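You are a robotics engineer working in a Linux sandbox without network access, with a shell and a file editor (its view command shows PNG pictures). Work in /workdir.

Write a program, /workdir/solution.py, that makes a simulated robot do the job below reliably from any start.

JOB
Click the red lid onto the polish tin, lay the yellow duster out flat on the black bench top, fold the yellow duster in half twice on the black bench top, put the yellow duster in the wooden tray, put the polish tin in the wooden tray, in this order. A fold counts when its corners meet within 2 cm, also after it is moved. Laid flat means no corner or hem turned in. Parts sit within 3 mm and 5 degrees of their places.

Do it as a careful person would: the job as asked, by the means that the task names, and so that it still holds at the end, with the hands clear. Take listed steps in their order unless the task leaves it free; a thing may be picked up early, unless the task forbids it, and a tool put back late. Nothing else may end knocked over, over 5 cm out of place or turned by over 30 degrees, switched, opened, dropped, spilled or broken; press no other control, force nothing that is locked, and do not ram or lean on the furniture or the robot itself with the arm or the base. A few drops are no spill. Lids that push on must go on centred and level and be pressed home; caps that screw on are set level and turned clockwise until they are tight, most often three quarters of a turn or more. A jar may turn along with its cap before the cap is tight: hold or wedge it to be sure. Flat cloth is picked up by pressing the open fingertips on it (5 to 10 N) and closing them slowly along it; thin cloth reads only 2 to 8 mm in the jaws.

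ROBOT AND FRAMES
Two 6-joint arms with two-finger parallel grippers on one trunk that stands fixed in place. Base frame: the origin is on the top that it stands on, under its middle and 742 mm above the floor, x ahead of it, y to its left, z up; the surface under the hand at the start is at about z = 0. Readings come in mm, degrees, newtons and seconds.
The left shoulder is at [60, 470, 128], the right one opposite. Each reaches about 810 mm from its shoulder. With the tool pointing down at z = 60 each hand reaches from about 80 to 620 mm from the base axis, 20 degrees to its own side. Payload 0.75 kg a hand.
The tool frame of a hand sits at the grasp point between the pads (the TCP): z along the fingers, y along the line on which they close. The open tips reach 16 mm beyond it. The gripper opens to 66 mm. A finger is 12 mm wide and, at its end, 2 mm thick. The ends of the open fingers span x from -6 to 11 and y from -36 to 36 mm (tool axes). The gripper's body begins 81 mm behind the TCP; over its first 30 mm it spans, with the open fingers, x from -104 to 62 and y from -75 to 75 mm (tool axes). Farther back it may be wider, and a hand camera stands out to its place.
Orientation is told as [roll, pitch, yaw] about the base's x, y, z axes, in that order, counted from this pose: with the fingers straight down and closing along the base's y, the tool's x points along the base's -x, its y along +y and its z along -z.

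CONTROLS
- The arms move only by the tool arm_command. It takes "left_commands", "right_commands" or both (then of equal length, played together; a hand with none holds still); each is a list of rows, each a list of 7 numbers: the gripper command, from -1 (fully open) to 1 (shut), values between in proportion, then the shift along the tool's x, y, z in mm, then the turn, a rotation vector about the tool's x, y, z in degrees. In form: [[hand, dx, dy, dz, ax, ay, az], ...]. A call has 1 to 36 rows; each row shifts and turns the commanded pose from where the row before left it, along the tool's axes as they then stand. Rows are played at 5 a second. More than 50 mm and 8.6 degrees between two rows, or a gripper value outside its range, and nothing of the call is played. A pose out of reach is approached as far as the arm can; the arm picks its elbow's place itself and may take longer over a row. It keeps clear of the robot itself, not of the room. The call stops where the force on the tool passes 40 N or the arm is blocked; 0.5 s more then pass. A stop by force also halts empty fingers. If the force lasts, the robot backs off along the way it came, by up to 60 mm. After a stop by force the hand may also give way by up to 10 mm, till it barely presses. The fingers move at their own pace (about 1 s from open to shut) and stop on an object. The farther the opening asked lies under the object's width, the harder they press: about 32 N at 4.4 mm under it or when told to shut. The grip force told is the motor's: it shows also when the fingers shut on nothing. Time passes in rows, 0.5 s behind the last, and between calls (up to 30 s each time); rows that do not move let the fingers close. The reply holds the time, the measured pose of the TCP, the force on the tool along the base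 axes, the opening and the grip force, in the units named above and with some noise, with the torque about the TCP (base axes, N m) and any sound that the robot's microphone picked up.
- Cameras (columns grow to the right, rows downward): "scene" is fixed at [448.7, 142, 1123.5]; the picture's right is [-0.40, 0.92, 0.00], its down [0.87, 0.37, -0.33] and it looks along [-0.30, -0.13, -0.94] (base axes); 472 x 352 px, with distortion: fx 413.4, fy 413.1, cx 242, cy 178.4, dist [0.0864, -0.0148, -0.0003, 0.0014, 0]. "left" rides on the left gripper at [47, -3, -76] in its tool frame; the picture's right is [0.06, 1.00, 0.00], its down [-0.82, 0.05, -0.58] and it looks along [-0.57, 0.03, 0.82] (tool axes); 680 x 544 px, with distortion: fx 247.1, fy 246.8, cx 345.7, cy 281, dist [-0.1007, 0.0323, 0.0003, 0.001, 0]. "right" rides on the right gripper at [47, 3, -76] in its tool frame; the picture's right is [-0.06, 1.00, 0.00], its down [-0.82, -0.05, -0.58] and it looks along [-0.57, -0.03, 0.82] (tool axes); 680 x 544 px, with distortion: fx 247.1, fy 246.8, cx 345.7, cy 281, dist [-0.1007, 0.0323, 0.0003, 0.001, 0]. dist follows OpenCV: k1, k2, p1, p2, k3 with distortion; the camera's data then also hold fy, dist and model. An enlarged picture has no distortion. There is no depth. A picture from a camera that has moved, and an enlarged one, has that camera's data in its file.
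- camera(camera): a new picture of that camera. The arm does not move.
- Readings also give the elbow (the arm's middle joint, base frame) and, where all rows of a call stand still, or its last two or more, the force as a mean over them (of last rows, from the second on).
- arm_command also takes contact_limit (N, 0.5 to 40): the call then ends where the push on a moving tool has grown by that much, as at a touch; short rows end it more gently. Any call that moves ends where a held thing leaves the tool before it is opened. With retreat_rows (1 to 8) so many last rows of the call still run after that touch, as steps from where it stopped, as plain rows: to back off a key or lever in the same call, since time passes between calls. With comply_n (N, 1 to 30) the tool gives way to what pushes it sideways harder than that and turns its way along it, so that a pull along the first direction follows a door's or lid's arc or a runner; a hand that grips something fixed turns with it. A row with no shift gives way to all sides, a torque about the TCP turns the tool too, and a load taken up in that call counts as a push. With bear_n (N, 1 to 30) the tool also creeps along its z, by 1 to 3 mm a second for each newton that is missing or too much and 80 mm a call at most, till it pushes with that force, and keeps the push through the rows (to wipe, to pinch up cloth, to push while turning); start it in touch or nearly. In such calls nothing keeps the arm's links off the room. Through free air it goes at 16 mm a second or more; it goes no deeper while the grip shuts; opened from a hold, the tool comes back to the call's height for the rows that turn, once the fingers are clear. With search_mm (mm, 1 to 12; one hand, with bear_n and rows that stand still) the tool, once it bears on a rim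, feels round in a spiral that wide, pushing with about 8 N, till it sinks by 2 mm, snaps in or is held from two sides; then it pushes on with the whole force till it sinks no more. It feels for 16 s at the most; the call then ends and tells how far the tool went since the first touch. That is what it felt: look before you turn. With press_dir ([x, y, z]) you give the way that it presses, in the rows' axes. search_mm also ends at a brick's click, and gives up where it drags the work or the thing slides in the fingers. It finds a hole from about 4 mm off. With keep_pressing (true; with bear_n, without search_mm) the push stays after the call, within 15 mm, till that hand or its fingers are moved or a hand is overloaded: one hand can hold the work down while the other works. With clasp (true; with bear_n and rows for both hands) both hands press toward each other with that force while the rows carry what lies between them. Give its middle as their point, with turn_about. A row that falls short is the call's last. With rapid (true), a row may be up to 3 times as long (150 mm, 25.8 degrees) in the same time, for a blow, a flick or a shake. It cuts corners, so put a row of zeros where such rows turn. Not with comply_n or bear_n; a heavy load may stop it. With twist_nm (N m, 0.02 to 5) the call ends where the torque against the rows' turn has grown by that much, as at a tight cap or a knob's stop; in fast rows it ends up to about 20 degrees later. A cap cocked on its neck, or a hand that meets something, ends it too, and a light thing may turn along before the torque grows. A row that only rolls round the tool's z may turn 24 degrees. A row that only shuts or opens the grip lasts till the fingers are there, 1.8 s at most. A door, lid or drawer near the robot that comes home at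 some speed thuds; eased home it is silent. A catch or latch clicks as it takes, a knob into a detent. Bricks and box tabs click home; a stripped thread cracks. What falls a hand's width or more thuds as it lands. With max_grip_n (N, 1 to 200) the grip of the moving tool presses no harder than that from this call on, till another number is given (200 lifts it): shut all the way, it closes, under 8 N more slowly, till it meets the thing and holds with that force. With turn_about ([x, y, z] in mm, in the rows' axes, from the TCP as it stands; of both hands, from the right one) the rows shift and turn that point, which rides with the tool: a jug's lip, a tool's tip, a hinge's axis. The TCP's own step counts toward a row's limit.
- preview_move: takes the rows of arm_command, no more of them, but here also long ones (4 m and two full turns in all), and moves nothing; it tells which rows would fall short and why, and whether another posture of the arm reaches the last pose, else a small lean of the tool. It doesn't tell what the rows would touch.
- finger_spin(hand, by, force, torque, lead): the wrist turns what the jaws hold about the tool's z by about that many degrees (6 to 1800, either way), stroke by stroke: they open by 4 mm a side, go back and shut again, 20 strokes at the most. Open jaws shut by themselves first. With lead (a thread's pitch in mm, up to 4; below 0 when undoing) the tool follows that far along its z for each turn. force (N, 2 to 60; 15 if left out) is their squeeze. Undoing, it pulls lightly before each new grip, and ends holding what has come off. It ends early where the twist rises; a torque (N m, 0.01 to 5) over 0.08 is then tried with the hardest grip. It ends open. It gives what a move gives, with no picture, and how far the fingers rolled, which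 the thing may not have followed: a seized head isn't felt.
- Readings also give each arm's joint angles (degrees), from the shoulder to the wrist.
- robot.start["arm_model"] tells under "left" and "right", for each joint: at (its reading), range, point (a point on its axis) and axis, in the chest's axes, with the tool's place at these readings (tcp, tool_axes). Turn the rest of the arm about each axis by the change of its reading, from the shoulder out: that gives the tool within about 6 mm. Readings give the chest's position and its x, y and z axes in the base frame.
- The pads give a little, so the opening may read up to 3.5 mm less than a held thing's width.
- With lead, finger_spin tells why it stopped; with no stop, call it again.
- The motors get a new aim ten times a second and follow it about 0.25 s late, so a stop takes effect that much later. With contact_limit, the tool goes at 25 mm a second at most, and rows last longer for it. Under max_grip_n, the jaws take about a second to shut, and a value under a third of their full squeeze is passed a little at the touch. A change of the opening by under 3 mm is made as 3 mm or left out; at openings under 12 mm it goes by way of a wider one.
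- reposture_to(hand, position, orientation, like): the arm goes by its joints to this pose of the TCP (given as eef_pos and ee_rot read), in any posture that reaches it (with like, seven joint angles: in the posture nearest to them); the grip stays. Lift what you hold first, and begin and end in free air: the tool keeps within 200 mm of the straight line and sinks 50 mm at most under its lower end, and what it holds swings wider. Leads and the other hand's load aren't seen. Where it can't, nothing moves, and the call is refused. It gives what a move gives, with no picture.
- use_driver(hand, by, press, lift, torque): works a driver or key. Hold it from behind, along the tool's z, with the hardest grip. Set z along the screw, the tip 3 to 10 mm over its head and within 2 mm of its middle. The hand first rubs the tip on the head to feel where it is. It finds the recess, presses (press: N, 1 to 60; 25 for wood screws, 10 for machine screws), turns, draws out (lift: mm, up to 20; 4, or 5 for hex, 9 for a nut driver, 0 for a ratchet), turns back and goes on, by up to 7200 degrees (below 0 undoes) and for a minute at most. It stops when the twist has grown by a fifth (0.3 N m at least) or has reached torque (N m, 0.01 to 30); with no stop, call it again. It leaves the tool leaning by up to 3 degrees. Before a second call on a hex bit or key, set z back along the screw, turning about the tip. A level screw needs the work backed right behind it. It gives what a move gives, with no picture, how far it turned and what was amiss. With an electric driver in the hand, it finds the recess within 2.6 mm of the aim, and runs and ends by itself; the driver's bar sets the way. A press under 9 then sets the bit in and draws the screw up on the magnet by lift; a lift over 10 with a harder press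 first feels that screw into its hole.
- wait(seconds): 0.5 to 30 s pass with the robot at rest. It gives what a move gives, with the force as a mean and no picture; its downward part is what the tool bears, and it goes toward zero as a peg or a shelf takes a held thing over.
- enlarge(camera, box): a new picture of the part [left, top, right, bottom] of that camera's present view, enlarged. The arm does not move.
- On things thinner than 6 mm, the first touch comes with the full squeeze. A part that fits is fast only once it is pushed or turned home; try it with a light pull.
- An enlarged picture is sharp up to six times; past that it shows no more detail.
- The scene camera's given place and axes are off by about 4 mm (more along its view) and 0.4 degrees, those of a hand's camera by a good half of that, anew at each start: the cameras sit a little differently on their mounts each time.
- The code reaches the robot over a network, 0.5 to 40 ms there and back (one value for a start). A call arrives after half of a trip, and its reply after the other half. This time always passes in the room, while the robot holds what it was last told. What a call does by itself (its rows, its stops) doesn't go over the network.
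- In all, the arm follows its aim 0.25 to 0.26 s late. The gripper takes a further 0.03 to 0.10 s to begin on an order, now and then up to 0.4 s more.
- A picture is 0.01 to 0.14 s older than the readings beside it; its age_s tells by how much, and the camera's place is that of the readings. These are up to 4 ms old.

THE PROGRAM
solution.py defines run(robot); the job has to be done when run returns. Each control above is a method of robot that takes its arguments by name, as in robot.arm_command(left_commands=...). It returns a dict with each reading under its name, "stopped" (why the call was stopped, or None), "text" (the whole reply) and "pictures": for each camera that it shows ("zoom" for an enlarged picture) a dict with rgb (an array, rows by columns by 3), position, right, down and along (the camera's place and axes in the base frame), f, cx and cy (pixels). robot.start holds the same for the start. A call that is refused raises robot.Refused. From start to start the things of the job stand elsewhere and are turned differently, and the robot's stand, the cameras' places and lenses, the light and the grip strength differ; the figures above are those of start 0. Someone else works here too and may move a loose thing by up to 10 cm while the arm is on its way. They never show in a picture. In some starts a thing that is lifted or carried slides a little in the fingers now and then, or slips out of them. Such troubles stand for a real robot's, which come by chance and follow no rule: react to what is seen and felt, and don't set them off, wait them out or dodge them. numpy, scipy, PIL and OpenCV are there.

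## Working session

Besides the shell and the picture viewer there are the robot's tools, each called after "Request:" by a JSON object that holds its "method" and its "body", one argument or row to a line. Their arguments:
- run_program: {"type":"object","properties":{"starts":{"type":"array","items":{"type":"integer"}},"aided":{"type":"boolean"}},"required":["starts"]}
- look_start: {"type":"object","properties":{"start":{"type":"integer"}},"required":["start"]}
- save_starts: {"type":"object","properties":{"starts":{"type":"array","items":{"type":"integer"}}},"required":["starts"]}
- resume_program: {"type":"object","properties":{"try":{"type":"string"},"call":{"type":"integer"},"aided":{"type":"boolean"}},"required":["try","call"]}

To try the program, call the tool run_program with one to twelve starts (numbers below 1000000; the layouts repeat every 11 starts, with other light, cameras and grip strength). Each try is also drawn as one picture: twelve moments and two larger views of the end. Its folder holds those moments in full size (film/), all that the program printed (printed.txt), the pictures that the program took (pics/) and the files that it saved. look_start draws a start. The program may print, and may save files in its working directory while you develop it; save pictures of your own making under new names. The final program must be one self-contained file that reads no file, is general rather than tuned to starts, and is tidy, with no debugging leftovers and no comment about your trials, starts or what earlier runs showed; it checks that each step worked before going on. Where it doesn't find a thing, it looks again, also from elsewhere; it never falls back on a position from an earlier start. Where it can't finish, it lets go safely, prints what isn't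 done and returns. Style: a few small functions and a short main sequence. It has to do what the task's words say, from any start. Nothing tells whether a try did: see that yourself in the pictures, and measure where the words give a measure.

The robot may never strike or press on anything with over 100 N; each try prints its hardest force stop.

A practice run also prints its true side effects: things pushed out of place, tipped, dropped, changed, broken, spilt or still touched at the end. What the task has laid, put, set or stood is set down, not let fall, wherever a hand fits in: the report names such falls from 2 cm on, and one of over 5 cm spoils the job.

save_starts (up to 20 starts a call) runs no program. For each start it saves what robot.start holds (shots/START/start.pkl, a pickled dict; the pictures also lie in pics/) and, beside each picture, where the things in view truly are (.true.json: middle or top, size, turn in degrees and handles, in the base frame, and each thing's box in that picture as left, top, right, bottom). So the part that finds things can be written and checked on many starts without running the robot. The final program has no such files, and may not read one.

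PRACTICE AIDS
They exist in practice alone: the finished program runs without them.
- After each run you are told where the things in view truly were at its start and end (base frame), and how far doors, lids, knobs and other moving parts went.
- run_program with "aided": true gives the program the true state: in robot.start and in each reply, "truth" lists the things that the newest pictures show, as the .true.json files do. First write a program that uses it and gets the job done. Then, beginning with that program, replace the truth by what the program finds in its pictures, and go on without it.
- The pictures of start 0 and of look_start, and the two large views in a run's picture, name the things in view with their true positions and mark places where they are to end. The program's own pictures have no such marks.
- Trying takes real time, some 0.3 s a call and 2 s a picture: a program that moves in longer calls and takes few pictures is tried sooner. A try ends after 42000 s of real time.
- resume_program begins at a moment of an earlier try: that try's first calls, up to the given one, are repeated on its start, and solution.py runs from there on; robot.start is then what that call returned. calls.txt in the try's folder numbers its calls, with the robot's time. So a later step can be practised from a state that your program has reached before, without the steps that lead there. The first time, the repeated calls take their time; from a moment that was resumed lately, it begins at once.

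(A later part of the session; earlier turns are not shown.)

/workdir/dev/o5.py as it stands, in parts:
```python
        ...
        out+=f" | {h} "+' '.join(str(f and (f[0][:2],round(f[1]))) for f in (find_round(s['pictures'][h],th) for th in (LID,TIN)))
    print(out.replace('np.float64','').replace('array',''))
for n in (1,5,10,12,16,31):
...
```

View /workdir/v/b.png

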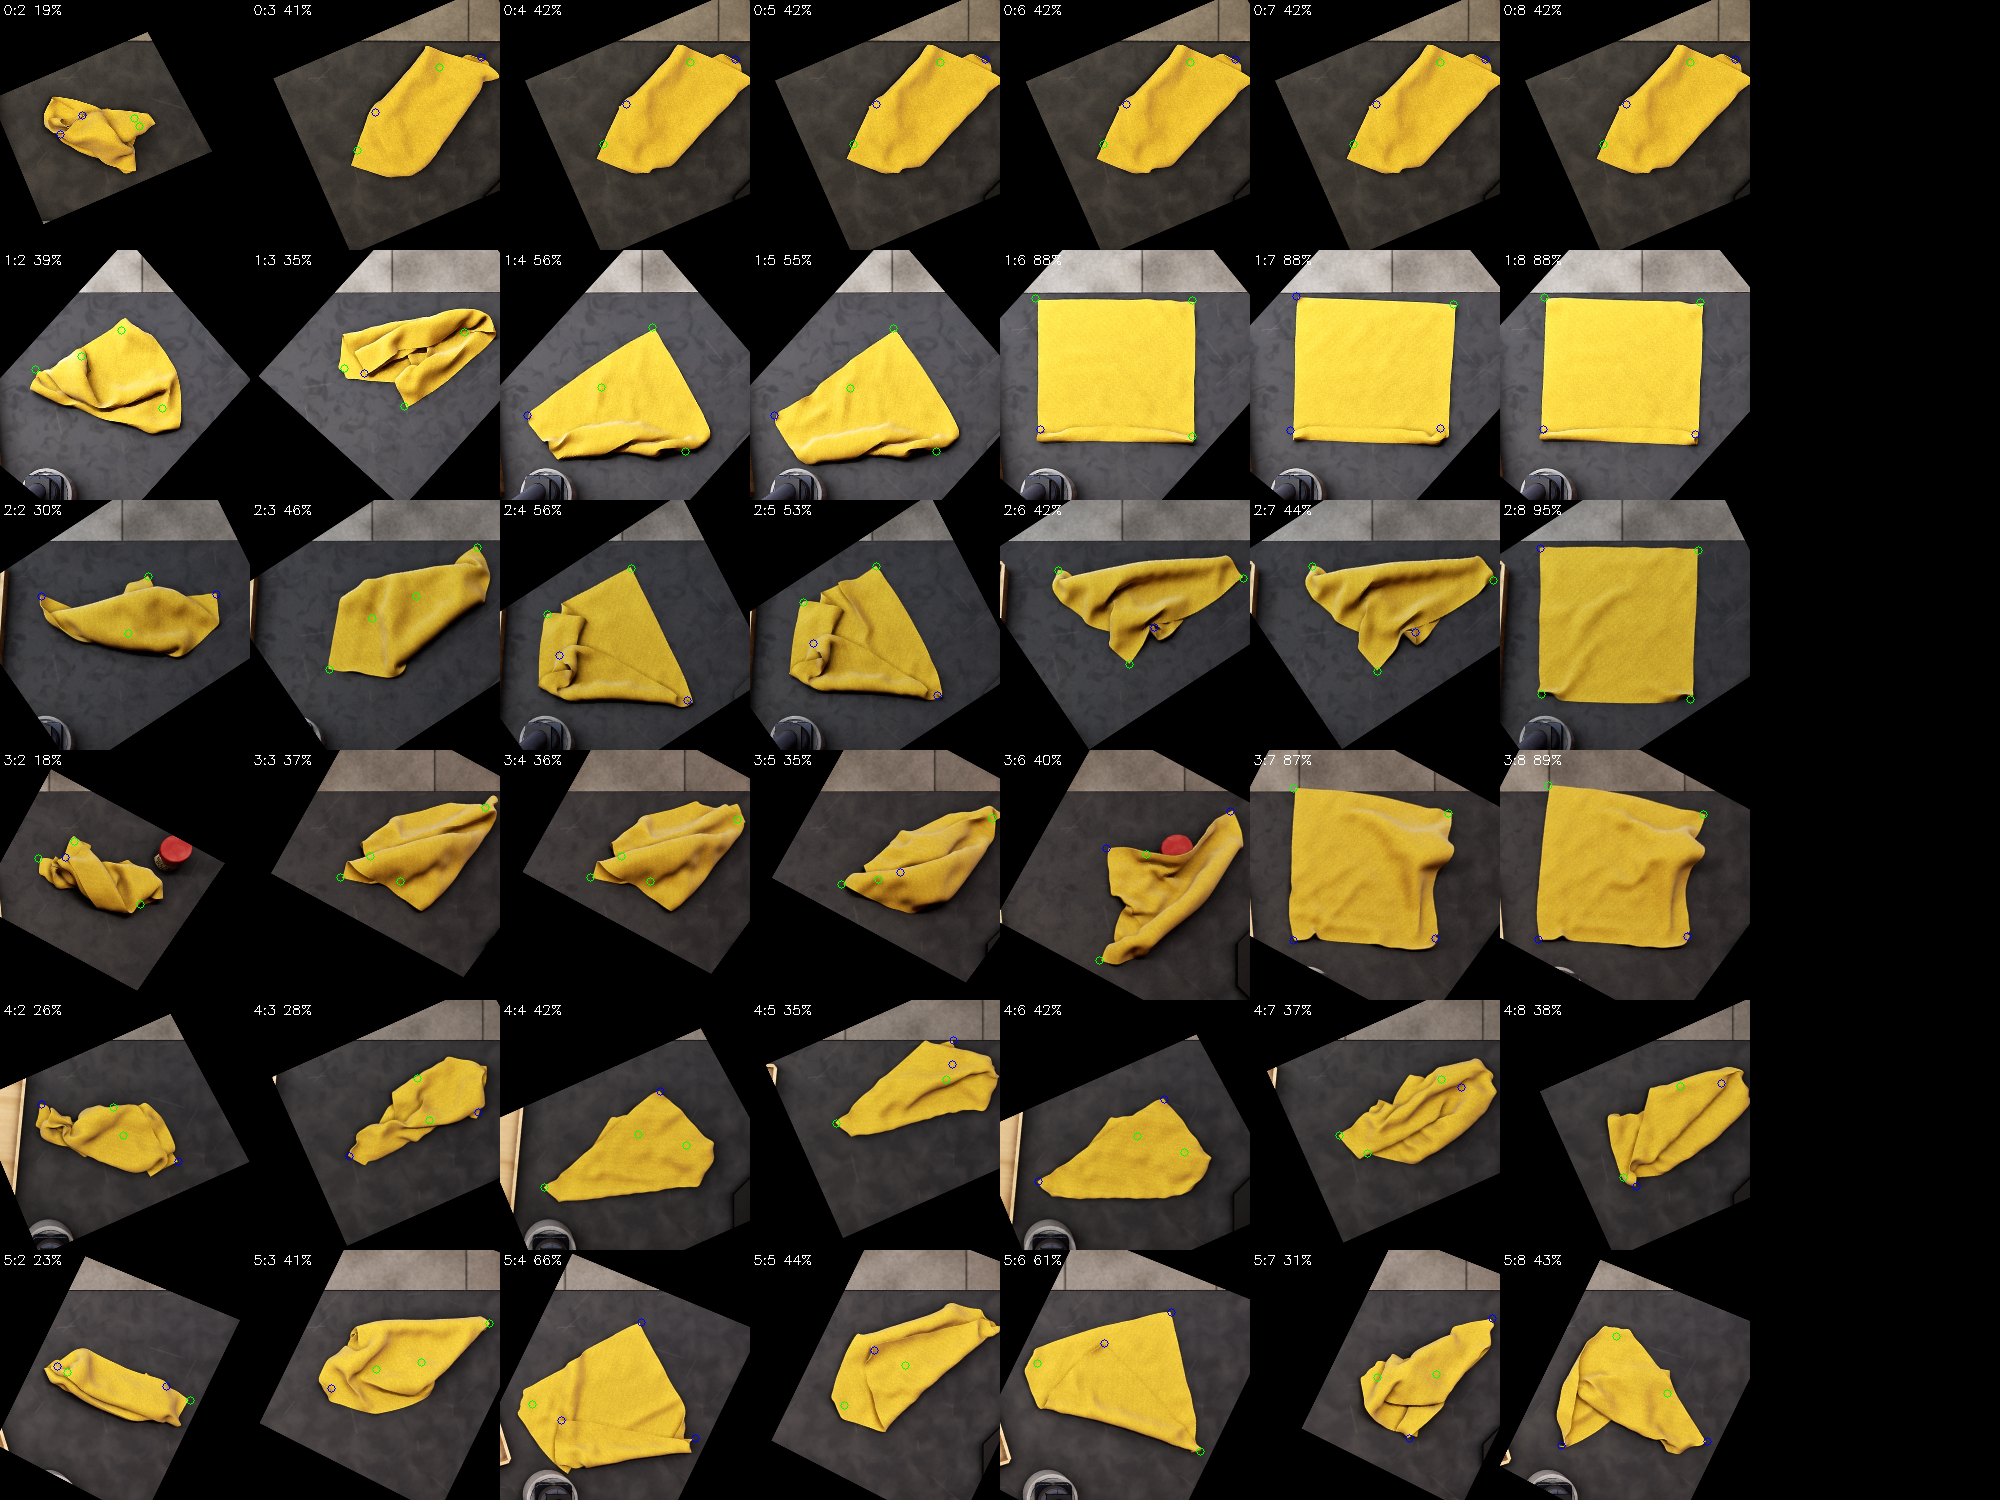

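View /workdir/v/a.png

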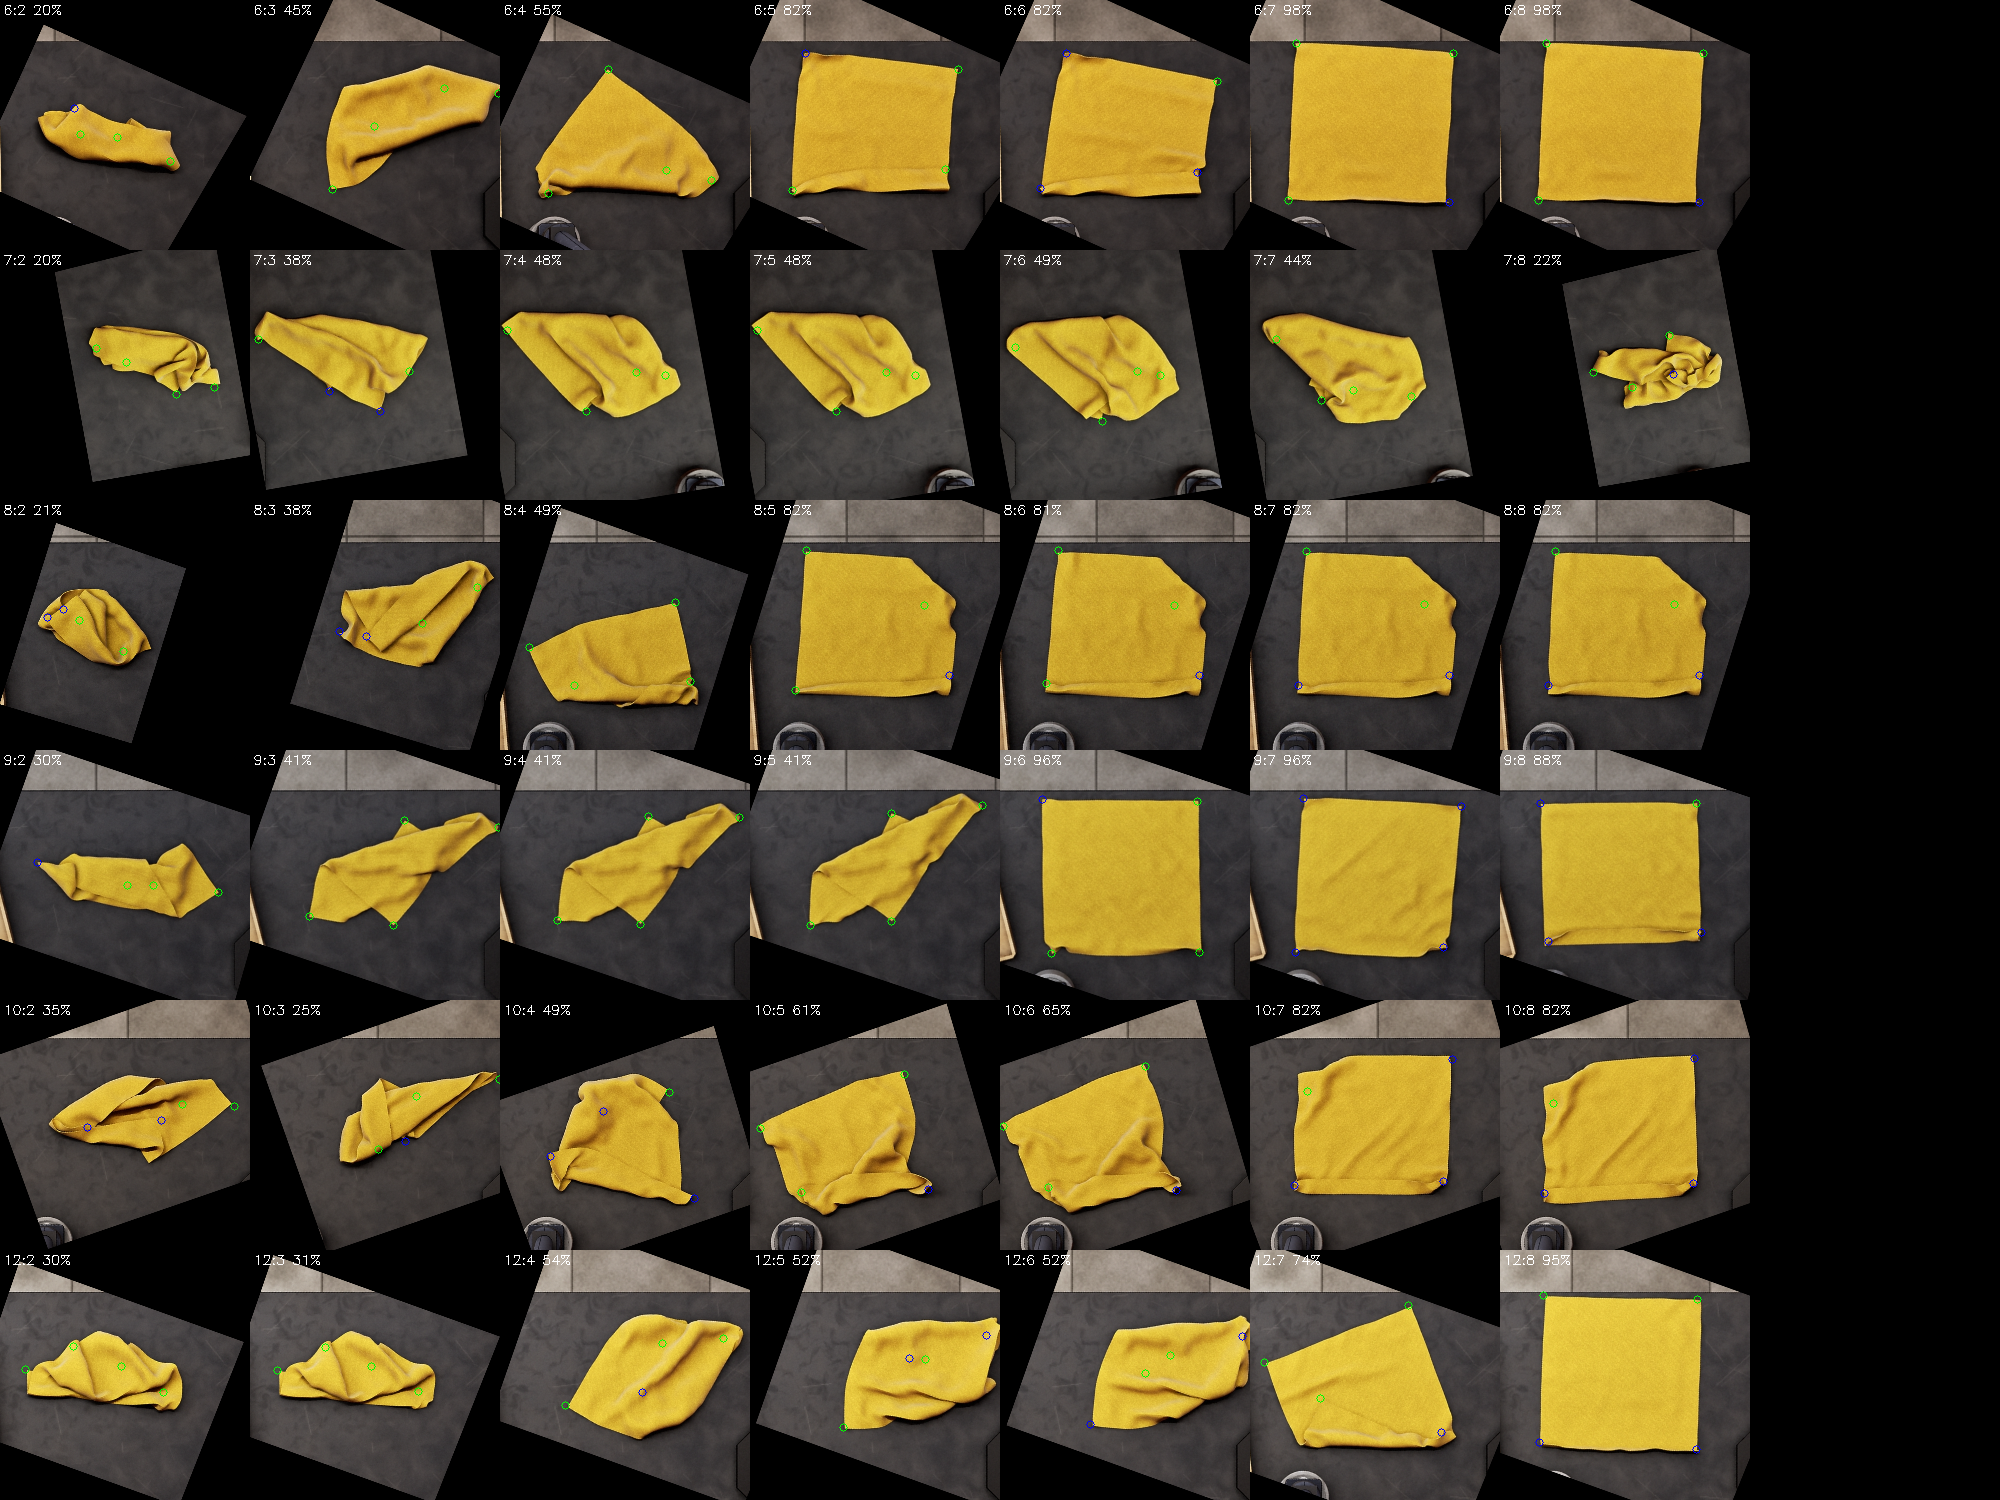

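```bash
cd /workdir && for n in 0 1 9 6; do echo == $n; grep -v '^edges\|^cal\|array(\[ *[-0-9. ,]*\])\]\|^hang\|duster hang\|^trailed' runs/011_start$n/log.txt | sed 's/array//g' | cut -c1-170 | awk '/LIE 1/{f=1} f'; done | head -190
```

```text
== 0
   duster LIE 1 t=95.0 area=25 [[-109, -198, 1], [-106, -56, 2], [-104, -203, 45], [-201, -278, 1]] open 0.23 top 84.0
heap [-110.1 -189.1    0. ] 118.9478210960093 [114.6  -2.2 140.8  27.9  21.9  90.4]
   wrong 355 of 1631
heap t=106.0 real=376 right p=[-104.2 -192.7   20.8] z=[-0.3, 0.26, -0.92] F=[2.2, -0.7, 1.4] w=5.4 q=[114.1  -2.5 140.9  29.4  21.1  94.7] 
   duster LIE 2 t=125.0 area=20 [[262, -62, 18], [237, -179, 1], [228, -15, 42], [253, -169, 2]] open 0.2 top 67.0
KITE tip [ 245.6 -206.    20. ]
   wrong 168 of 657
   pinched right [ 2.1 -0.1  3.3] 6.4 [-0.6, 1.2, 7.8] None 136.9
   lifted [2.6]
   duster LIE 3 t=153.5 area=45 [[266, -148, 14], [188, -115, 1], [354, -280, 1], [377, -354, 24]] open 0.42 top 28.0
true pairs 0 False
plan {'left': ([ 168.2, -241. ,    0. ]), 'right': ([ 330.7, -377.3,    0. ])} length 212.10597825850652 drop 0.0 ['left', 'right']
   wrong 363 of 1553
   wrong 50 of 847
   pinched left [ 6.   2.8 10.4] 2.0 [0.1, 1.7, 9.0] None 165.4
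   pinched right [ 0.6 -0.4  2.4] 0.0 [0.0, -0.4, 7.5] None 168.0
   lifted [2.0, 0.0]
   duster LIE 4 t=178.0 area=47 [[282, -150, 12], [201, -108, 1], [365, -282, 1], [373, -361, 24]] open 0.44 top 25.0
true pairs 0 False
plan {'left': ([ 179.2, -245.5,    0. ]), 'right': ([ 327.6, -385.1,    0. ])} length 203.69350562286272 drop 0.0 ['left', 'right']
   wrong 645 of 1609
   duster LIE 5 t=203.7 area=47 [[282, -150, 12], [201, -108, 1], [365, -282, 1], [373, -361, 24]] open 0.44 top 25.0
true pairs 0 False
plan {'left': ([ 176.5, -242.1,    0. ]), 'right': ([ 327.6, -385.1,    0. ])} length 208.04574590630102 drop 0.0 ['left', 'right']
   wrong 672 of 1608
   duster LIE 6 t=216.8 area=47 [[282, -150, 12], [201, -108, 1], [365, -282, 1], [373, -361, 24]] open 0.44 top 25.0
true pairs 0 False
plan {'left': ([ 177.3, -242.8,    0. ]), 'right': ([ 329.4, -384.6,    0. ])} length 207.87308636381542 drop 0.0 ['left', 'right']
   wrong 568 of 1575
   duster LIE 7 t=229.9 area=47 [[282, -150, 12], [201, -108, 1], [365, -282, 1], [373, -361, 24]] open 0.44 top 25.0
true pairs 0 False
plan {'left': ([ 179.2, -245.5,    0. ]), 'right': ([ 327.6, -385.1,    0. ])} length 203.69350562286272 drop 0.0 ['left', 'right']
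   wrong 657 of 1640
   duster LIE 8 t=255.4 area=47 [[282, -150, 12], [201, -108, 1], [365, -282, 1], [373, -361, 24]] open 0.44 top 25.0
== 1
   duster LIE 1 t=64.0 area=21 [[-80, -84, 1], [-99, 50, 2], [-107, -101, 10], [-190, -172, 1]] open 0.22 top 59.0
heap [-140.6 -103.3    0. ] 29.88342442211313 [113.3  11.5 121.6  23.6  27.3  94.1]
   wrong 15 of 1857
heap t=72.3 real=218 right p=[-136.7 -109.7   18.1] z=[-0.31, 0.25, -0.92] F=[2.3, -4.3, 2.0] w=4.2 q=[111.2  11.9 121.3  28.3  28.5  90.8] 
   duster LIE 2 t=91.5 area=43 [[330, -143, 1], [173, -225, 1], [252, 29, 1], [277, -62, 2]] open 0.44 top 46.0
KITE tip [ 130.9 -260.1   20. ]
   wrong 45 of 893
   pinched right [1.2 1.4 1.6] 2.2 [-1.4, -2.4, 11.3] None 99.9
   lifted [2.2]
   duster LIE 3 t=116.2 area=39 [[178, -208, 1], [325, -329, 3], [238, -131, 19], [253, -89, 1]] open 0.36 top 42.0
true pairs 0 False
plan {'left': ([ 305. , -102.9,    0. ]), 'right': ([ 352.8, -331.2,    0. ])} length 233.2689552093662 drop 0.0 ['left', 'right']
   wrong 0 of 1065
   wrong 280 of 1585
   pinched left [ 3.5 -6.7  6.9] 2.5 [-3.6, 10.3, 7.7] None 127.3
   pinched right [0.5 1.  3.3] 3.6 [-1.3, -0.7, 8.2] None 129.7
   lifted [2.5, 3.6]
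laid t=141.7 real=705 left p=[108.6 -21.5  29. ] z=[0.02, 0.0, -1.0] F=[0.4, -1.1, 2.8] w=2.5 q=[-86.5  33.9  79.3   5.   65.2  10. ] 
laid t=141.7 real=705 right p=[ 106.1 -255.2   19.8] z=[0.01, -0.01, -1.0] F=[1.4, 2.4, 0.6] w=3.6 q=[ 76.1  -8.9 143.9   3.1  45.8 -13.4] 
   duster LIE 4 t=148.6 area=62 [[335, -204, 1], [87, -271, 1], [216, -103, 1], [157, 43, 12]] open 0.6 top 40.0
true pairs 0 False
plan {'left': ([200., -33.,   0.]), 'right': ([ 308.4, -205.9,    0. ])} length 204.12500262596618 drop 0.0 ['left', 'right']
   wrong 0 of 1515
   wrong 0 of 1004
   pinched left [6.6 0.7 3.5] 1.7 [-0.6, 4.1, 12.6] None 159.9
   pinched right [ 16.8 -20.3   8.5] 0.0 [8.2, -18.0, 8.0] None 162.7
   lifted [1.7, 0.0]
   duster LIE 5 t=171.4 area=61 [[333, -186, 1], [88, -272, 1], [214, -101, 1], [156, 48, 12]] open 0.6 top 40.0
true pairs 0 False
plan {'left': ([161.3,  20.7,   0. ]), 'right': ([ 305.7, -188. ,    0. ])} length 253.80297196234977 drop 0.0 ['left', 'right']
   wrong 0 of 1102
   wrong 0 of 1139
   pinched left [-2.5  0.1  3.3] 2.2 [-1.5, 4.4, 7.6] None 180.7
   pinched right [1.7 0.8 1.3] 2.2 [-0.8, -1.8, 9.1] None 183.6
   lifted [2.2, 2.2]
laid t=195.7 real=978 left p=[108.7 -11.7  27.9] z=[0.01, 0.0, -1.0] F=[1.8, -2.5, 1.7] w=2.2 q=[-86.2  32.3  82.3   4.5  63.9   9.9] 
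laid t=195.7 real=978 right p=[ 102.7 -269.5   18.5] z=[-0.0, -0.01, -1.0] F=[1.9, 0.8, 5.0] w=2.2 q=[ 75.7 -11.1 146.6   3.9  45.6 -14.7] 
   duster LIE 6 t=202.9 area=97 [[116, -285, 5], [389, -285, 1], [393, 29, 1], [128, 15, 18]] open 0.89 top 18.0
plan {'left': ([370.9,   6.8,   0. ]), 'right': ([ 370.3, -270.3,    0. ])} length 277.1498991907289 drop 0.0 ['left', 'right']
true pairs 2 True
   wrong 0 of 897
   wrong 0 of 985
   pinched left [ 1.6 -1.9  4.1] 2.0 [-1.5, 3.4, 7.6] None 212.3
   pinched right [1.9 2.1 1.7] 2.5 [1.8, 0.5, 8.7] None 219.2
   lifted [2.0, 2.5]
laid t=230.6 real=1187 left p=[110.6  -7.   29. ] z=[0.02, -0.0, -1.0] F=[0.7, -1.5, 2.7] w=2.0 q=[-86.2  31.2  84.1   5.3  63.    9.9] 
laid t=230.6 real=1187 right p=[ 105.4 -276.3   24.9] z=[0.01, -0.0, -1.0] F=[0.4, 0.9, 3.1] w=2.2 q=[ 75.1 -13.8 147.5   2.9  46.8 -14.2] 
   duster LIE 7 t=237.7 area=97 [[382, -307, 1], [130, -281, 18], [127, 17, 10], [393, 4, 11]] open 0.9 top 20.0
true pairs 0 False
plan {'left': ([377.9, -14.6,   0. ]), 'right': ([ 363.1, -292. ,    0. ])} length 277.81678975611413 drop 0.0 ['left', 'right']
   wrong 0 of 939
   wrong 0 of 1008
   pinched left [-2.8 -1.7  4.2] 2.2 [-3.9, 6.8, 8.7] None 248.4
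   pinched right [1.  0.3 1.5] 2.0 [-0.3, 0.5, 10.3] None 251.0
   lifted [2.2, 1.7]
laid t=262.1 real=1337 left p=[111.1  -0.5  27.1] z=[0.02, 0.0, -1.0] F=[1.2, -2.2, 2.2] w=2.2 q=[-86.   30.3  86.    5.   62.1  10.1] 
laid t=262.1 real=1337 right p=[ 103.7 -280.1   23.3] z=[0.01, -0.0, -1.0] F=[0.8, 1.1, 2.4] w=2.0 q=[ 75.3 -14.3 148.4   3.   46.4 -14.5] 
   duster LIE 8 t=269.1 area=97 [[120, -292, 6], [386, -302, 1], [396, 11, 1], [128, 9, 18]] open 0.91 top 18.0
== 9
   duster LIE 1 t=100.5 area=19 [[-83, -110, 1], [-99, 26, 2], [-110, -138, 14], [-179, -189, 1]] open 0.2 top 60.0
heap [-132.9 -126.2    0. ] 53.151281054700235 [113.6   7.9 126.9  24.8  25.5  93. ]
   wrong 199 of 2210
heap t=111.8 real=393 right p=[-131.4 -131.9   19.3] z=[-0.31, 0.25, -0.92] F=[2.3, -4.3, 1.3] w=3.9 q=[113.5   8.  126.8  27.1  26.3  93.2] 
   duster LIE 2 t=131.8 area=33 [[204, -337, 1], [218, -207, 1], [265, 24, 16], [218, -155, 1]] open 0.33 top 32.0
KITE tip [ 206.5 -333.7   20. ]
   wrong 17 of 916
   pinched right [1.  1.2 1.1] 2.4 [-1.2, -0.9, 13.7] None 140.7
   lifted [2.4]
   duster LIE 3 t=157.0 area=45 [[335, -397, 1], [348, -210, 3], [156, -18, 1], [138, -187, 1]] open 0.43 top 28.0
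plan {'left': ([157.7, -40.6,   0. ]), 'right': ([ 326.1, -211.8,    0. ])} length 240.17606913638377 drop 0.0 ['left', 'right']
true pairs 2 True
   wrong 0 of 1036
   wrong 0 of 1319
   pinched left [ 0.9 -2.8  4.1] 2.1 [1.7, -2.9, 10.0] None 167.6
   pinched right [0.2 1.1 2.4] 0.0 [-0.7, -1.3, 8.5] None 170.4
   lifted [2.1, 0.0]
   duster LIE 4 t=178.7 area=45 [[355, -380, 1], [356, -197, 3], [149, -14, 1], [141, -181, 1]] open 0.43 top 27.0
plan {'left': ([152. , -37.8,   0. ]), 'right': ([ 333.5, -200.1,    0. ])} length 243.54937148239915 drop 0.0 ['left', 'right']
true pairs 2 True
   wrong 0 of 981
   wrong 0 of 1304
   pinched left [-0.3 -1.4  4. ] 2.1 [0.1, 4.3, 8.0] None 189.7
   pinched right [1.8 1.4 2.4] 0.0 [-0.7, 0.4, 8.7] None 192.1
   lifted [2.1, 0.0]
   duster LIE 5 t=200.5 area=45 [[378, -365, 1], [362, -183, 4], [139, -20, 1], [147, -183, 1]] open 0.44 top 25.0
plan {'left': ([ 168.4, -181.9,    0. ]), 'right': ([ 374.6, -343.4,    0. ])} length 261.98283167968987 drop 0.0 ['left', 'right']
true pairs 2 True
   wrong 49 of 1065
   wrong 0 of 800
   pinched left [-1.7 -3.7  8.5] 2.1 [-0.8, 11.2, 8.0] None 211.8
   pinched right [2.2 2.  1.7] 2.1 [-0.1, -0.5, 7.4] None 214.1
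   lifted [2.1, 2.1]
laid t=226.7 real=1083 left p=[106.1  -4.7  24.7] z=[0.0, 0.0, -1.0] F=[1.3, -4.1, 8.3] w=1.8 q=[-83.9  31.   84.5  -1.2  64.7   5.5] 
laid t=226.7 real=1083 right p=[ 103.  -276.8   18.8] z=[-0.0, -0.01, -1.0] F=[1.8, 1.8, 2.8] w=2.1 q=[ 76.5 -13.6 148.9   2.3  45.8 -12.2] 
   duster LIE 6 t=234.9 area=106 [[84, -300, 1], [387, -296, 2], [391, 15, 6], [82, -3, 1]] open 0.97 top 16.0
plan {'left': ([375.4,  -1.7,   0. ]), 'right': ([ 372.1, -281.1,    0. ])} length 279.4001155259474 drop 0.0 ['left', 'right']
true pairs 4 True
   wrong 0 of 829
   wrong 0 of 961
   pinched left [-4.7 -1.5  4.4] 3.3 [-4.9, 6.9, 8.0] None 247.9
   pinched right [0.7 1.  1.7] 2.1 [1.2, 1.9, 8.5] None 250.6
   lifted [3.0, 1.8]
laid t=262.0 real=1266 left p=[108.4  -5.   19.9] z=[0.01, -0.0, -1.0] F=[3.1, -7.0, 4.7] w=3.0 q=[-83.8  31.4  84.9  -0.8  63.7   5.6] 
laid t=262.0 real=1266 right p=[ 102.  -276.5   20.6] z=[0.0, -0.0, -1.0] F=[0.5, -0.5, 2.6] w=1.8 q=[ 77.  -14.2 148.9   2.1  46.  -12.1] 
   duster LIE 7 t=270.2 area=105 [[376, -322, 9], [99, -282, 32], [86, 9, 13], [392, -8, 11]] open 0.96 top 32.0
true pairs 0 False
plan {'left': ([374.9, -24.6,   0. ]), 'right': ([ 362.6, -306.7,    0. ])} length 282.37975100316 drop 0.0 ['left', 'right']
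   wrong 0 of 955
   wrong 0 of 900
   pinched left [-2.4 -5.2  6.4] 4.5 [-5.2, 7.5, 6.6] None 278.7
   pinched right [1.1 1.1 1.4] 2.7 [0.4, 0.8, 9.6] None 285.4
   lifted [2.1, 2.7]
laid t=297.3 real=1463 left p=[103.7  -0.5  27.2] z=[0.01, -0.01, -1.0] F=[0.3, 3.4, 9.1] w=2.1 q=[-84.1  29.7  86.3  -1.2  63.6   5.5] 
laid t=297.3 real=1463 right p=[ 101.7 -282.7   19.4] z=[0.0, -0.01, -1.0] F=[0.9, 1.1, 2.7] w=2.7 q=[ 76.6 -15.  149.9   2.1  46.  -12.4] 
   duster LIE 8 t=305.2 area=97 [[126, -301, 11], [383, -294, 1], [382, 19, 6], [110, 1, 26]] open 0.89 top 26.0
== 6
   duster LIE 1 t=105.6 area=19 [[-164, -148, 1], [-145, -19, 2], [-147, -116, 59], [-212, -218, 7]] open 0.18 top 77.0
heap [-158.2 -122.1    0. ] 50.92111877515876 [117.4  10.1 123.7  21.4  25.4  99.7]
   wrong 105 of 1990
heap t=116.9 real=431 right p=[-155.8 -125.7   19.7] z=[-0.31, 0.26, -0.91] F=[0.8, -3.0, 3.3] w=6.8 q=[116.5  10.3 123.9  24.6  25.7 102.1] 
   duster LIE 2 t=136.1 area=22 [[269, -46, 16], [221, -62, 1], [215, -136, 1], [168, -241, 1]] open 0.23 top 40.0
KITE tip [ 152.  -251.9   20. ]
   wrong 2 of 447
   pinched right [-1.  -1.6  2.1] 1.9 [0.3, 1.9, 7.5] None 144.0
   lifted [1.9]
   duster LIE 3 t=160.3 area=50 [[237, -149, 1], [111, -65, 2], [313, -289, 1], [303, -396, 5]] open 0.48 top 33.0
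true pairs 0 False
plan {'left': ([ 140.6, -124.3,    0. ]), 'right': ([ 253.4, -349.1,    0. ])} length 251.577300207272 drop 0.0 ['left', 'right']
   wrong 0 of 1229
   wrong 0 of 1152
   pinched left [0.8 0.1 2.5] 2.4 [-0.1, 8.5, 6.7] None 170.1
   pinched right [1.6 1.1 1.5] 7.8 [-1.5, 0.5, 9.4] None 173.3
   lifted [2.4, 3.0]
laid t=186.3 real=896 left p=[104.3 -12.7  21.4] z=[0.0, 0.0, -1.0] F=[-0.4, 4.9, 2.1] w=2.4 q=[-84.4  32.5  82.7  -1.1  64.7   5.2] 
laid t=186.3 real=896 right p=[ 103.1 -264.2   20.4] z=[0.01, -0.0, -1.0] F=[2.4, 5.0, 2.9] w=3.4 q=[ 76.9 -12.  147.1   2.6  45.4  -9.9] 
   duster LIE 4 t=194.2 area=61 [[351, -117, 2], [103, 3, 1], [150, -233, 1], [130, -324, 1]] open 0.58 top 31.0
plan {'left': ([ 328.7, -117.2,    0. ]), 'right': ([ 124.2, -309.8,    0. ])} length 280.97126019426844 drop 0.0 ['left', 'right']
true pairs 2 True
   wrong 0 of 1064
   wrong 0 of 1267
   pinched left [ -0.5 -10.1   6.4] 2.5 [-4.0, 7.7, 8.5] None 209.3
   pinched right [ 0.2 -2.2  1.1] 2.5 [0.3, -3.1, 7.9] None 212.0
   lifted [2.5, 2.5]
laid t=224.9 real=1121 left p=[103.3  -4.4  18.8] z=[0.01, 0.0, -1.0] F=[1.8, -7.2, 3.9] w=2.4 q=[-84.5  31.3  85.4  -0.8  63.2 -15.1] 
laid t=224.9 real=1121 right p=[ 103.3 -276.1   19.9] z=[0.0, -0.01, -1.0] F=[1.6, 0.5, 3.0] w=2.5 q=[ 75.9 -13.9 149.    3.   45.7 -10.8] 
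   duster LIE 5 t=233.0 area=91 [[108, 16, 4], [375, -7, 20], [351, -318, 1], [151, -291, 3]] open 0.83 top 20.0
plan {'left': ([124.6,   1.7,   0. ]), 'right': ([ 161.5, -280.7,    0. ])} length 284.827074736193 drop 0.0 ['left', 'right']
true pairs 1 True
   wrong 0 of 1052
   wrong 1 of 1629
   pinched left [-0.5 -2.9  2.9] 0.0 [0.6, -0.4, 9.6] None 243.4
   pinched right [-1.4 -1.7  1.5] 6.1 [-1.3, 1.6, 9.0] None 250.3
   lifted [0.0, 2.1]
   duster LIE 6 t=258.3 area=90 [[112, 19, 6], [376, -28, 19], [328, -336, 1], [144, -292, 9]] open 0.84 top 19.0
```

```bash
cd /workdir && for n in 0 1 2 3 4 5 6 7 8 9 10 12; do echo == $n; awk '/LIE 1/{exit} 1' runs/011_start$n/log.txt | grep -v '^cal' | sed 's/array//g;s/np.float64//g' | cut -c1-130 | grep -v '^held guess\|^press 5\|^press 14 .* $'; done | head -170; grep -h "stopped in\|force on" runs/011_start*/log.txt | cut -c1-250
```

```text
== 0
tin [ 264.4 -379.5   35. ] found (([ 262.3, -379.8,   35. ]), (22.953413540428276))
held [1.3 1.2 5.1]
   over [-0.3  0.3  0.4]
   entering [ 0.2 -0.9  0.1] [-0.3, 0.8, 2.2]
   down [-0.   0.3  0.2] [0.5, -0.3, 2.7]
press 22 [ 1.6  2.3 15.5] heard: snap
closed 80.6
== 1
tin [ 330.  -319.5   35. ] found (([ 329.5, -319.5,   35. ]), (23.959525377121945))
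held [0.4 1.2 6.1]
   over [-0.3  0.2  0.3]
   entering [ 0.9 -0.7  0.7] [2.0, 0.5, 4.5]
   down [ 0.2 -0.2 -1.1] [1.0, -0.1, 1.6]
press 14 [ 5.9  2.7 16.7] heard: snap
closed 42.6
== 2
tin [ 290.9 -128.1   35. ] found (([ 290.6, -128.1,   35. ]), (24.12931184385603))
held [-0.2  0.   5.2]
   over [-0.5  0.   0.5]
   entering [ 0.7 -0.1  0.5] [2.0, 3.9, 1.2]
   down [-0.  -0.1  1.6] [1.3, -0.2, 1.9]
press 22 [ 1.7  2.5 16.4] heard: snap
closed 78.5
== 3
tin [ 285.7 -223.1   35. ] found (([ 285.2, -223.4,   35. ]), (23.993230441878936))
held [ 1.9 -0.6  9.1]
   over [-0.4 -0.1 -0.2]
   entering [0.  1.  1.1] [0.5, 0.7, 2.0]
   down [1.1 1.2 4.1] [-0.5, 0.7, 10.4]
   over [ 0.1  0.3 -0.7]
   entering [0.3 0.4 0.5] [0.1, 1.3, 1.3]
   down [1.  0.6 3.4] [0.5, 0.4, 10.8]
   over [-0.7 -0.4  0.3]
   entering [-0.1  0.3  0.8] [1.5, 2.0, 3.3]
   down [-0.2 -0.4  3.1] [-0.8, 0.2, 10.0]
   over [-0.6 -0.1  0.1]
   entering [ 0.2 -1.4  0.5] [0.8, -0.2, 1.9]
   down [-0.3 -1.   2.5] [1.3, -1.5, 11.4]
press 22 [ 0.1  1.  23.5] 
press 30 [ 0.5  1.4 23.5] 
press 22 [-0.2  0.3 24.1] 
press 30 [ 0.3  0.7 24.2] 
TROUBLE the polish tin is nowhere to be seen
== 4
tin [ 313.9 -191.9   35. ] found (([ 313.6, -191.8,   35. ]), (24.063701418119148))
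held [-0.2  0.   5.5]
   over [-0.9 -4.7 -3.7]
   entering [-0.4 -2.4 -1.4] [-1.2, -3.4, 6.0]
   down [ 1.1 -0.6  2.6] [1.1, -3.3, 14.6]
   over [0.1 0.8 0.4]
   entering [ 0.8 -0.4  0.7] [-2.2, 0.0, 2.4]
   down [ 0.9 -0.   2.9] [2.0, 0.4, 9.5]
   over [-0.2  0.5  0.4]
   entering [1.1 1.2 4.2] [0.4, 2.5, 11.6]
   down [1.7 1.3 6.5] [-0.7, -0.5, 20.0]
   over [-0.4  0.3  0.4]
   entering [-1.  -1.3  1.9] [0.0, 1.4, 6.2]
   down [-0.3 -0.5  6.3] [-3.6, -5.2, 16.4]
   over [ 0.4  0.4 -0.4]
   entering [1.8 1.  2.4] [0.6, -0.3, 10.6]
   down [2.2 2.  5.9] [1.1, -1.1, 17.9]
   over [-0.6  0.2  0.2]
   entering [2.3 1.2 0.6] [0.0, 0.7, 11.7]
   down [2.5 1.6 4.4] [1.4, 0.7, 18.4]
   over [0.3 0.1 0.5]
   entering [1.  1.7 1.1] [-0.2, 0.9, 2.2]
   down [1.2 0.5 3.2] [-0.5, 0.4, 8.0]
   over [ 0.6 -0.4  0.4]
   entering [1.6 1.9 3.1] [2.2, 0.2, 3.0]
   down [0.9 1.9 3.6] [1.1, -0.2, 6.3]
tin [ 294.5 -209.1   35. ] found (([ 294.1, -208.6,   35. ]), (24.015855512917124))
held [-0.5 -0.   4.9]
   over [ 0.2 -0.4  0.7]
   entering [0.3 0.5 1.6] [0.2, -0.4, 6.8]
   down [1.7 0.4 4.1] [0.3, -1.3, 10.3]
   over [-0.6  0.4 -0.2]
   entering [1.8 0.9 3.1] [0.6, 1.4, 2.3]
   down [1.2 1.2 5.6] [-0.5, -0.9, 12.5]
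   over [ 0.   0.3 -0.3]
   entering [-0.5  0.3  0.9] [0.1, 0.9, 2.5]
   down [-0.8  0.5  4.6] [-3.4, -2.6, 13.4]
   over [-0.1 -0.3 -0.6]
   entering [1.7 2.  2.4] [1.3, 0.0, 3.3]
   down [2.1 1.9 4.7] [1.2, 1.5, 11.7]
   over [-0.5 -0.2  0.1]
   entering [0.3 2.  2. ] [1.4, 0.1, 2.1]
   down [1.  2.  4.3] [-1.2, 0.8, 11.5]
   over [ 0.2 -0.1  0.9]
   entering [0.8 0.1 1.1] [0.8, 0.6, 2.4]
   down [0.4 1.3 4.8] [0.7, -0.4, 12.8]
   over [-0.5 -0.7  0.1]
   entering [-0.9 -1.7  0.3] [-0.2, -0.4, 1.7]
   down [-0.6 -1.5  3.7] [0.2, -1.0, 14.7]
   over [-0.2 -0.5 -0.2]
   entering [1.  1.1 3.7] [1.4, 2.5, 2.7]
   down [0.5 1.5 4.6] [0.2, 0.7, 9.9]
tin [ 288.2 -215.4   35. ] found (([ 287.9, -215.1,   35. ]), (23.97050531887967))
held [-0. -0.  5.]
   over [-0.3 -0.3  0.2]
   entering [0.3 0.4 0.7] [0.2, 1.7, 2.9]
   down [ 0.6 -0.2 -1. ] [0.4, 1.2, 3.0]
press 22 [ 0.7  0.9 15.9] heard: snap
closed 206.1
== 5
tin [ 342.1 -537.9   35. ] found (([ 342.2, -537.7,   35. ]), (23.921353483138677))
held [ 0.6 -0.5  4.1]
   over [0.1 0.4 0.7]
   entering [ 0.2 -0.1  0.8] [-1.4, 0.6, 5.8]
   down [ 0.   0.  -1.2] [1.5, 0.3, 2.4]
press 14 [ 0.3 -0.6 14.9] heard: snap
closed 31.1
== 6
tin [ 249.8 -211.9   35. ] found (([ 249.8, -211.7,   35. ]), (24.046797565700015))
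held [-0.3  0.7  4.4]
   over [ 0.4 -1.   0.6]
   entering [0.6 0.7 2.1] [1.1, 0.8, 3.5]
   down [-0.2  0.1  0.5] [1.1, -0.2, 4.5]
press 14 [ 0.3  0.8 15.8] heard: snap
closed 83.6
== 7
tin [102.3 133.1  35. ] found (([102.2, 132.9,  35. ]), (24.24961149480309))
held [ 1.6 -1.3  4.4]
   over [ 0.  -0.2  0.8]
   entering [-1.   1.3  0.1] [0.6, -0.7, 2.8]
   down [-1.4  0.9 -0.8] [-0.6, -2.0, 4.3]
press 14 [ 0.4 -1.  17.4] heard: snap
closed 94.5
== 8
tin [ 334.7 -382.6   35. ] found (([ 333.5, -383.1,   35. ]), (23.48450851338852))
held [1.2 0.1 3.6]
   over [-0.3 -0.  -0.4]
   entering [ 0.6 -0.3  0.2] [1.1, -1.4, 2.1]
   down [ 0.4  0.5 -0.3] [0.3, 0.1, 3.1]
press 22 [ 1.1  0.7 16.2] heard: snap
closed 77.6
== 9
tin [ 309.9 -304.1   35. ] found (([ 308.9, -304.4,   35. ]), (23.527175909971483))
held [0.1 0.3 4.7]
   over [0.4 0.  0.8]
   entering [-0.   0.8  0.2] [1.2, 1.0, 3.1]
   down [ 0.8  0.1 -0.4] [0.9, 0.7, 2.3]
press 14 [ 0.5  0.6 16.1] heard: snap
closed 79.5
== 10
tin [ 347.5 -262.9   35. ] found (([ 347.3, -262.8,   35. ]), (23.924258331795833))
held [ 0.6 -0.6  6. ]
   over [0.6 0.2 0.1]
   entering [-0.4 -0.6  0.2] [1.4, 1.2, 0.7]
   down [-0.9  0.3  1.7] [0.8, 1.7, 2.6]
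press 14 [-0.2  0.8 16.1] heard: snap
closed 35.2
== 12
tin [ 328.2 -320.2   35. ] found (([ 327.3, -320.8,   35. ]), (23.401630911815438))
held [1.7 0.8 4.5]
   over [-0.2  0.   0.4]
   entering [ 0.5 -0.8  1.7] [0.8, 0.0, 1.2]
   down [1.3 1.3 0.1] [0.9, 0.0, 3.2]
press 14 [ 0.9  1.  16.8] heard: snap
closed 31.9
laid t=126.5 real=663 left p=[107.1 -30.5  25.3] z=[0.02, 0.03, -1.0] F=[-0.5, 3.1, 2.5] w=2.3 q=[-83.7  36.6  73.8  -1.6  73.2   3. ] stopped in row 3 (left hand): the force on the tool passed its limit at 52 N (the readings are from after the stop)
laid t=126.5 real=663 right p=[ 111.3 -261.5   15.4] z=[0.01, -0.07, -1.0] F=[0.2, -2.9, 4.3] w=2.3 q=[ 76.7  -7.9 144.2  -1.4  49.   -6. ] stopped in row 3 (left hand): the force on the tool passed its limit at 52 N (the readings are from after the 
hang t=188.8 real=1044 left p=[221.3  65.3  22.4] z=[-0.02, 0.03, -1.0] F=[0.3, -0.1, -0.1] w=1.9 q=[-66.8  25.8  93.8  -3.1  64.8  -0.9] stopped in row 3 (right hand): the held thing left the tool; the commanded pose is now the measured one
hang t=188.8 real=1044 right p=[ 317.8 -203.1   28.9] z=[-0.02, -0.02, -1.0] F=[-1.2, 0.0, 0.4] w=0.0 q=[ 45.1  14.1 111.5   0.8  57.5 -61.1] stopped in row 3 (right hand): the held thing left the tool; the commanded pose is now the measured one
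hang t=242.2 real=1318 left p=[148.6   0.7  20. ] z=[-0.02, 0.01, -1.0] F=[0.5, -1.6, 0.2] w=0.8 q=[-77.5  32.   83.4  -3.9  67.5 -87.7] stopped in row 3 (right hand): the force on the tool passed its limit at 40 N (the readings are from after the st
hang t=242.2 real=1318 right p=[348.4 -33.9  24.7] z=[0.01, -0.03, -1.0] F=[0.9, 0.8, 0.5] w=0.0 q=[  56.4   40.2   67.6   -0.9   74.8 -120.4] stopped in row 3 (right hand): the force on the tool passed its limit at 40 N (the readings are from after 
laid t=179.1 real=814 left p=[106.9 -35.9  30.1] z=[0.02, -0.0, -1.0] F=[-0.7, 1.7, -1.0] w=2.5 q=[-85.9  36.1  74.2   1.8  68.4   3.9] stopped in row 3 (right hand): the force on the tool passed its limit at 53 N (the readings are from after the sto
laid t=179.1 real=814 right p=[ 108.7 -262.4   18. ] z=[0.01, -0.07, -1.0] F=[-0.1, 0.7, 3.7] w=1.4 q=[ 79.3  -7.1 143.2  -5.3  47.7  -9.2] stopped in row 3 (right hand): the force on the tool passed its limit at 53 N (the readings are from after the
laid t=306.0 real=1268 left p=[105.  -27.   22.3] z=[0.01, 0.02, -1.0] F=[0.1, -3.2, 1.9] w=2.2 q=[-84.6  35.9  76.   -1.6  68.8   4.7] stopped in row 3 (right hand): the force on the tool passed its limit at 51 N (the readings are from after the sto
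laid t=306.0 real=1268 right p=[ 110.  -262.6   16.7] z=[0.01, -0.05, -1.0] F=[-1.2, -1.8, 4.0] w=1.8 q=[ 78.1  -8.4 144.4  -2.7  46.6  -9.3] stopped in row 3 (right hand): the force on the tool passed its limit at 51 N (the readings are from after t
```

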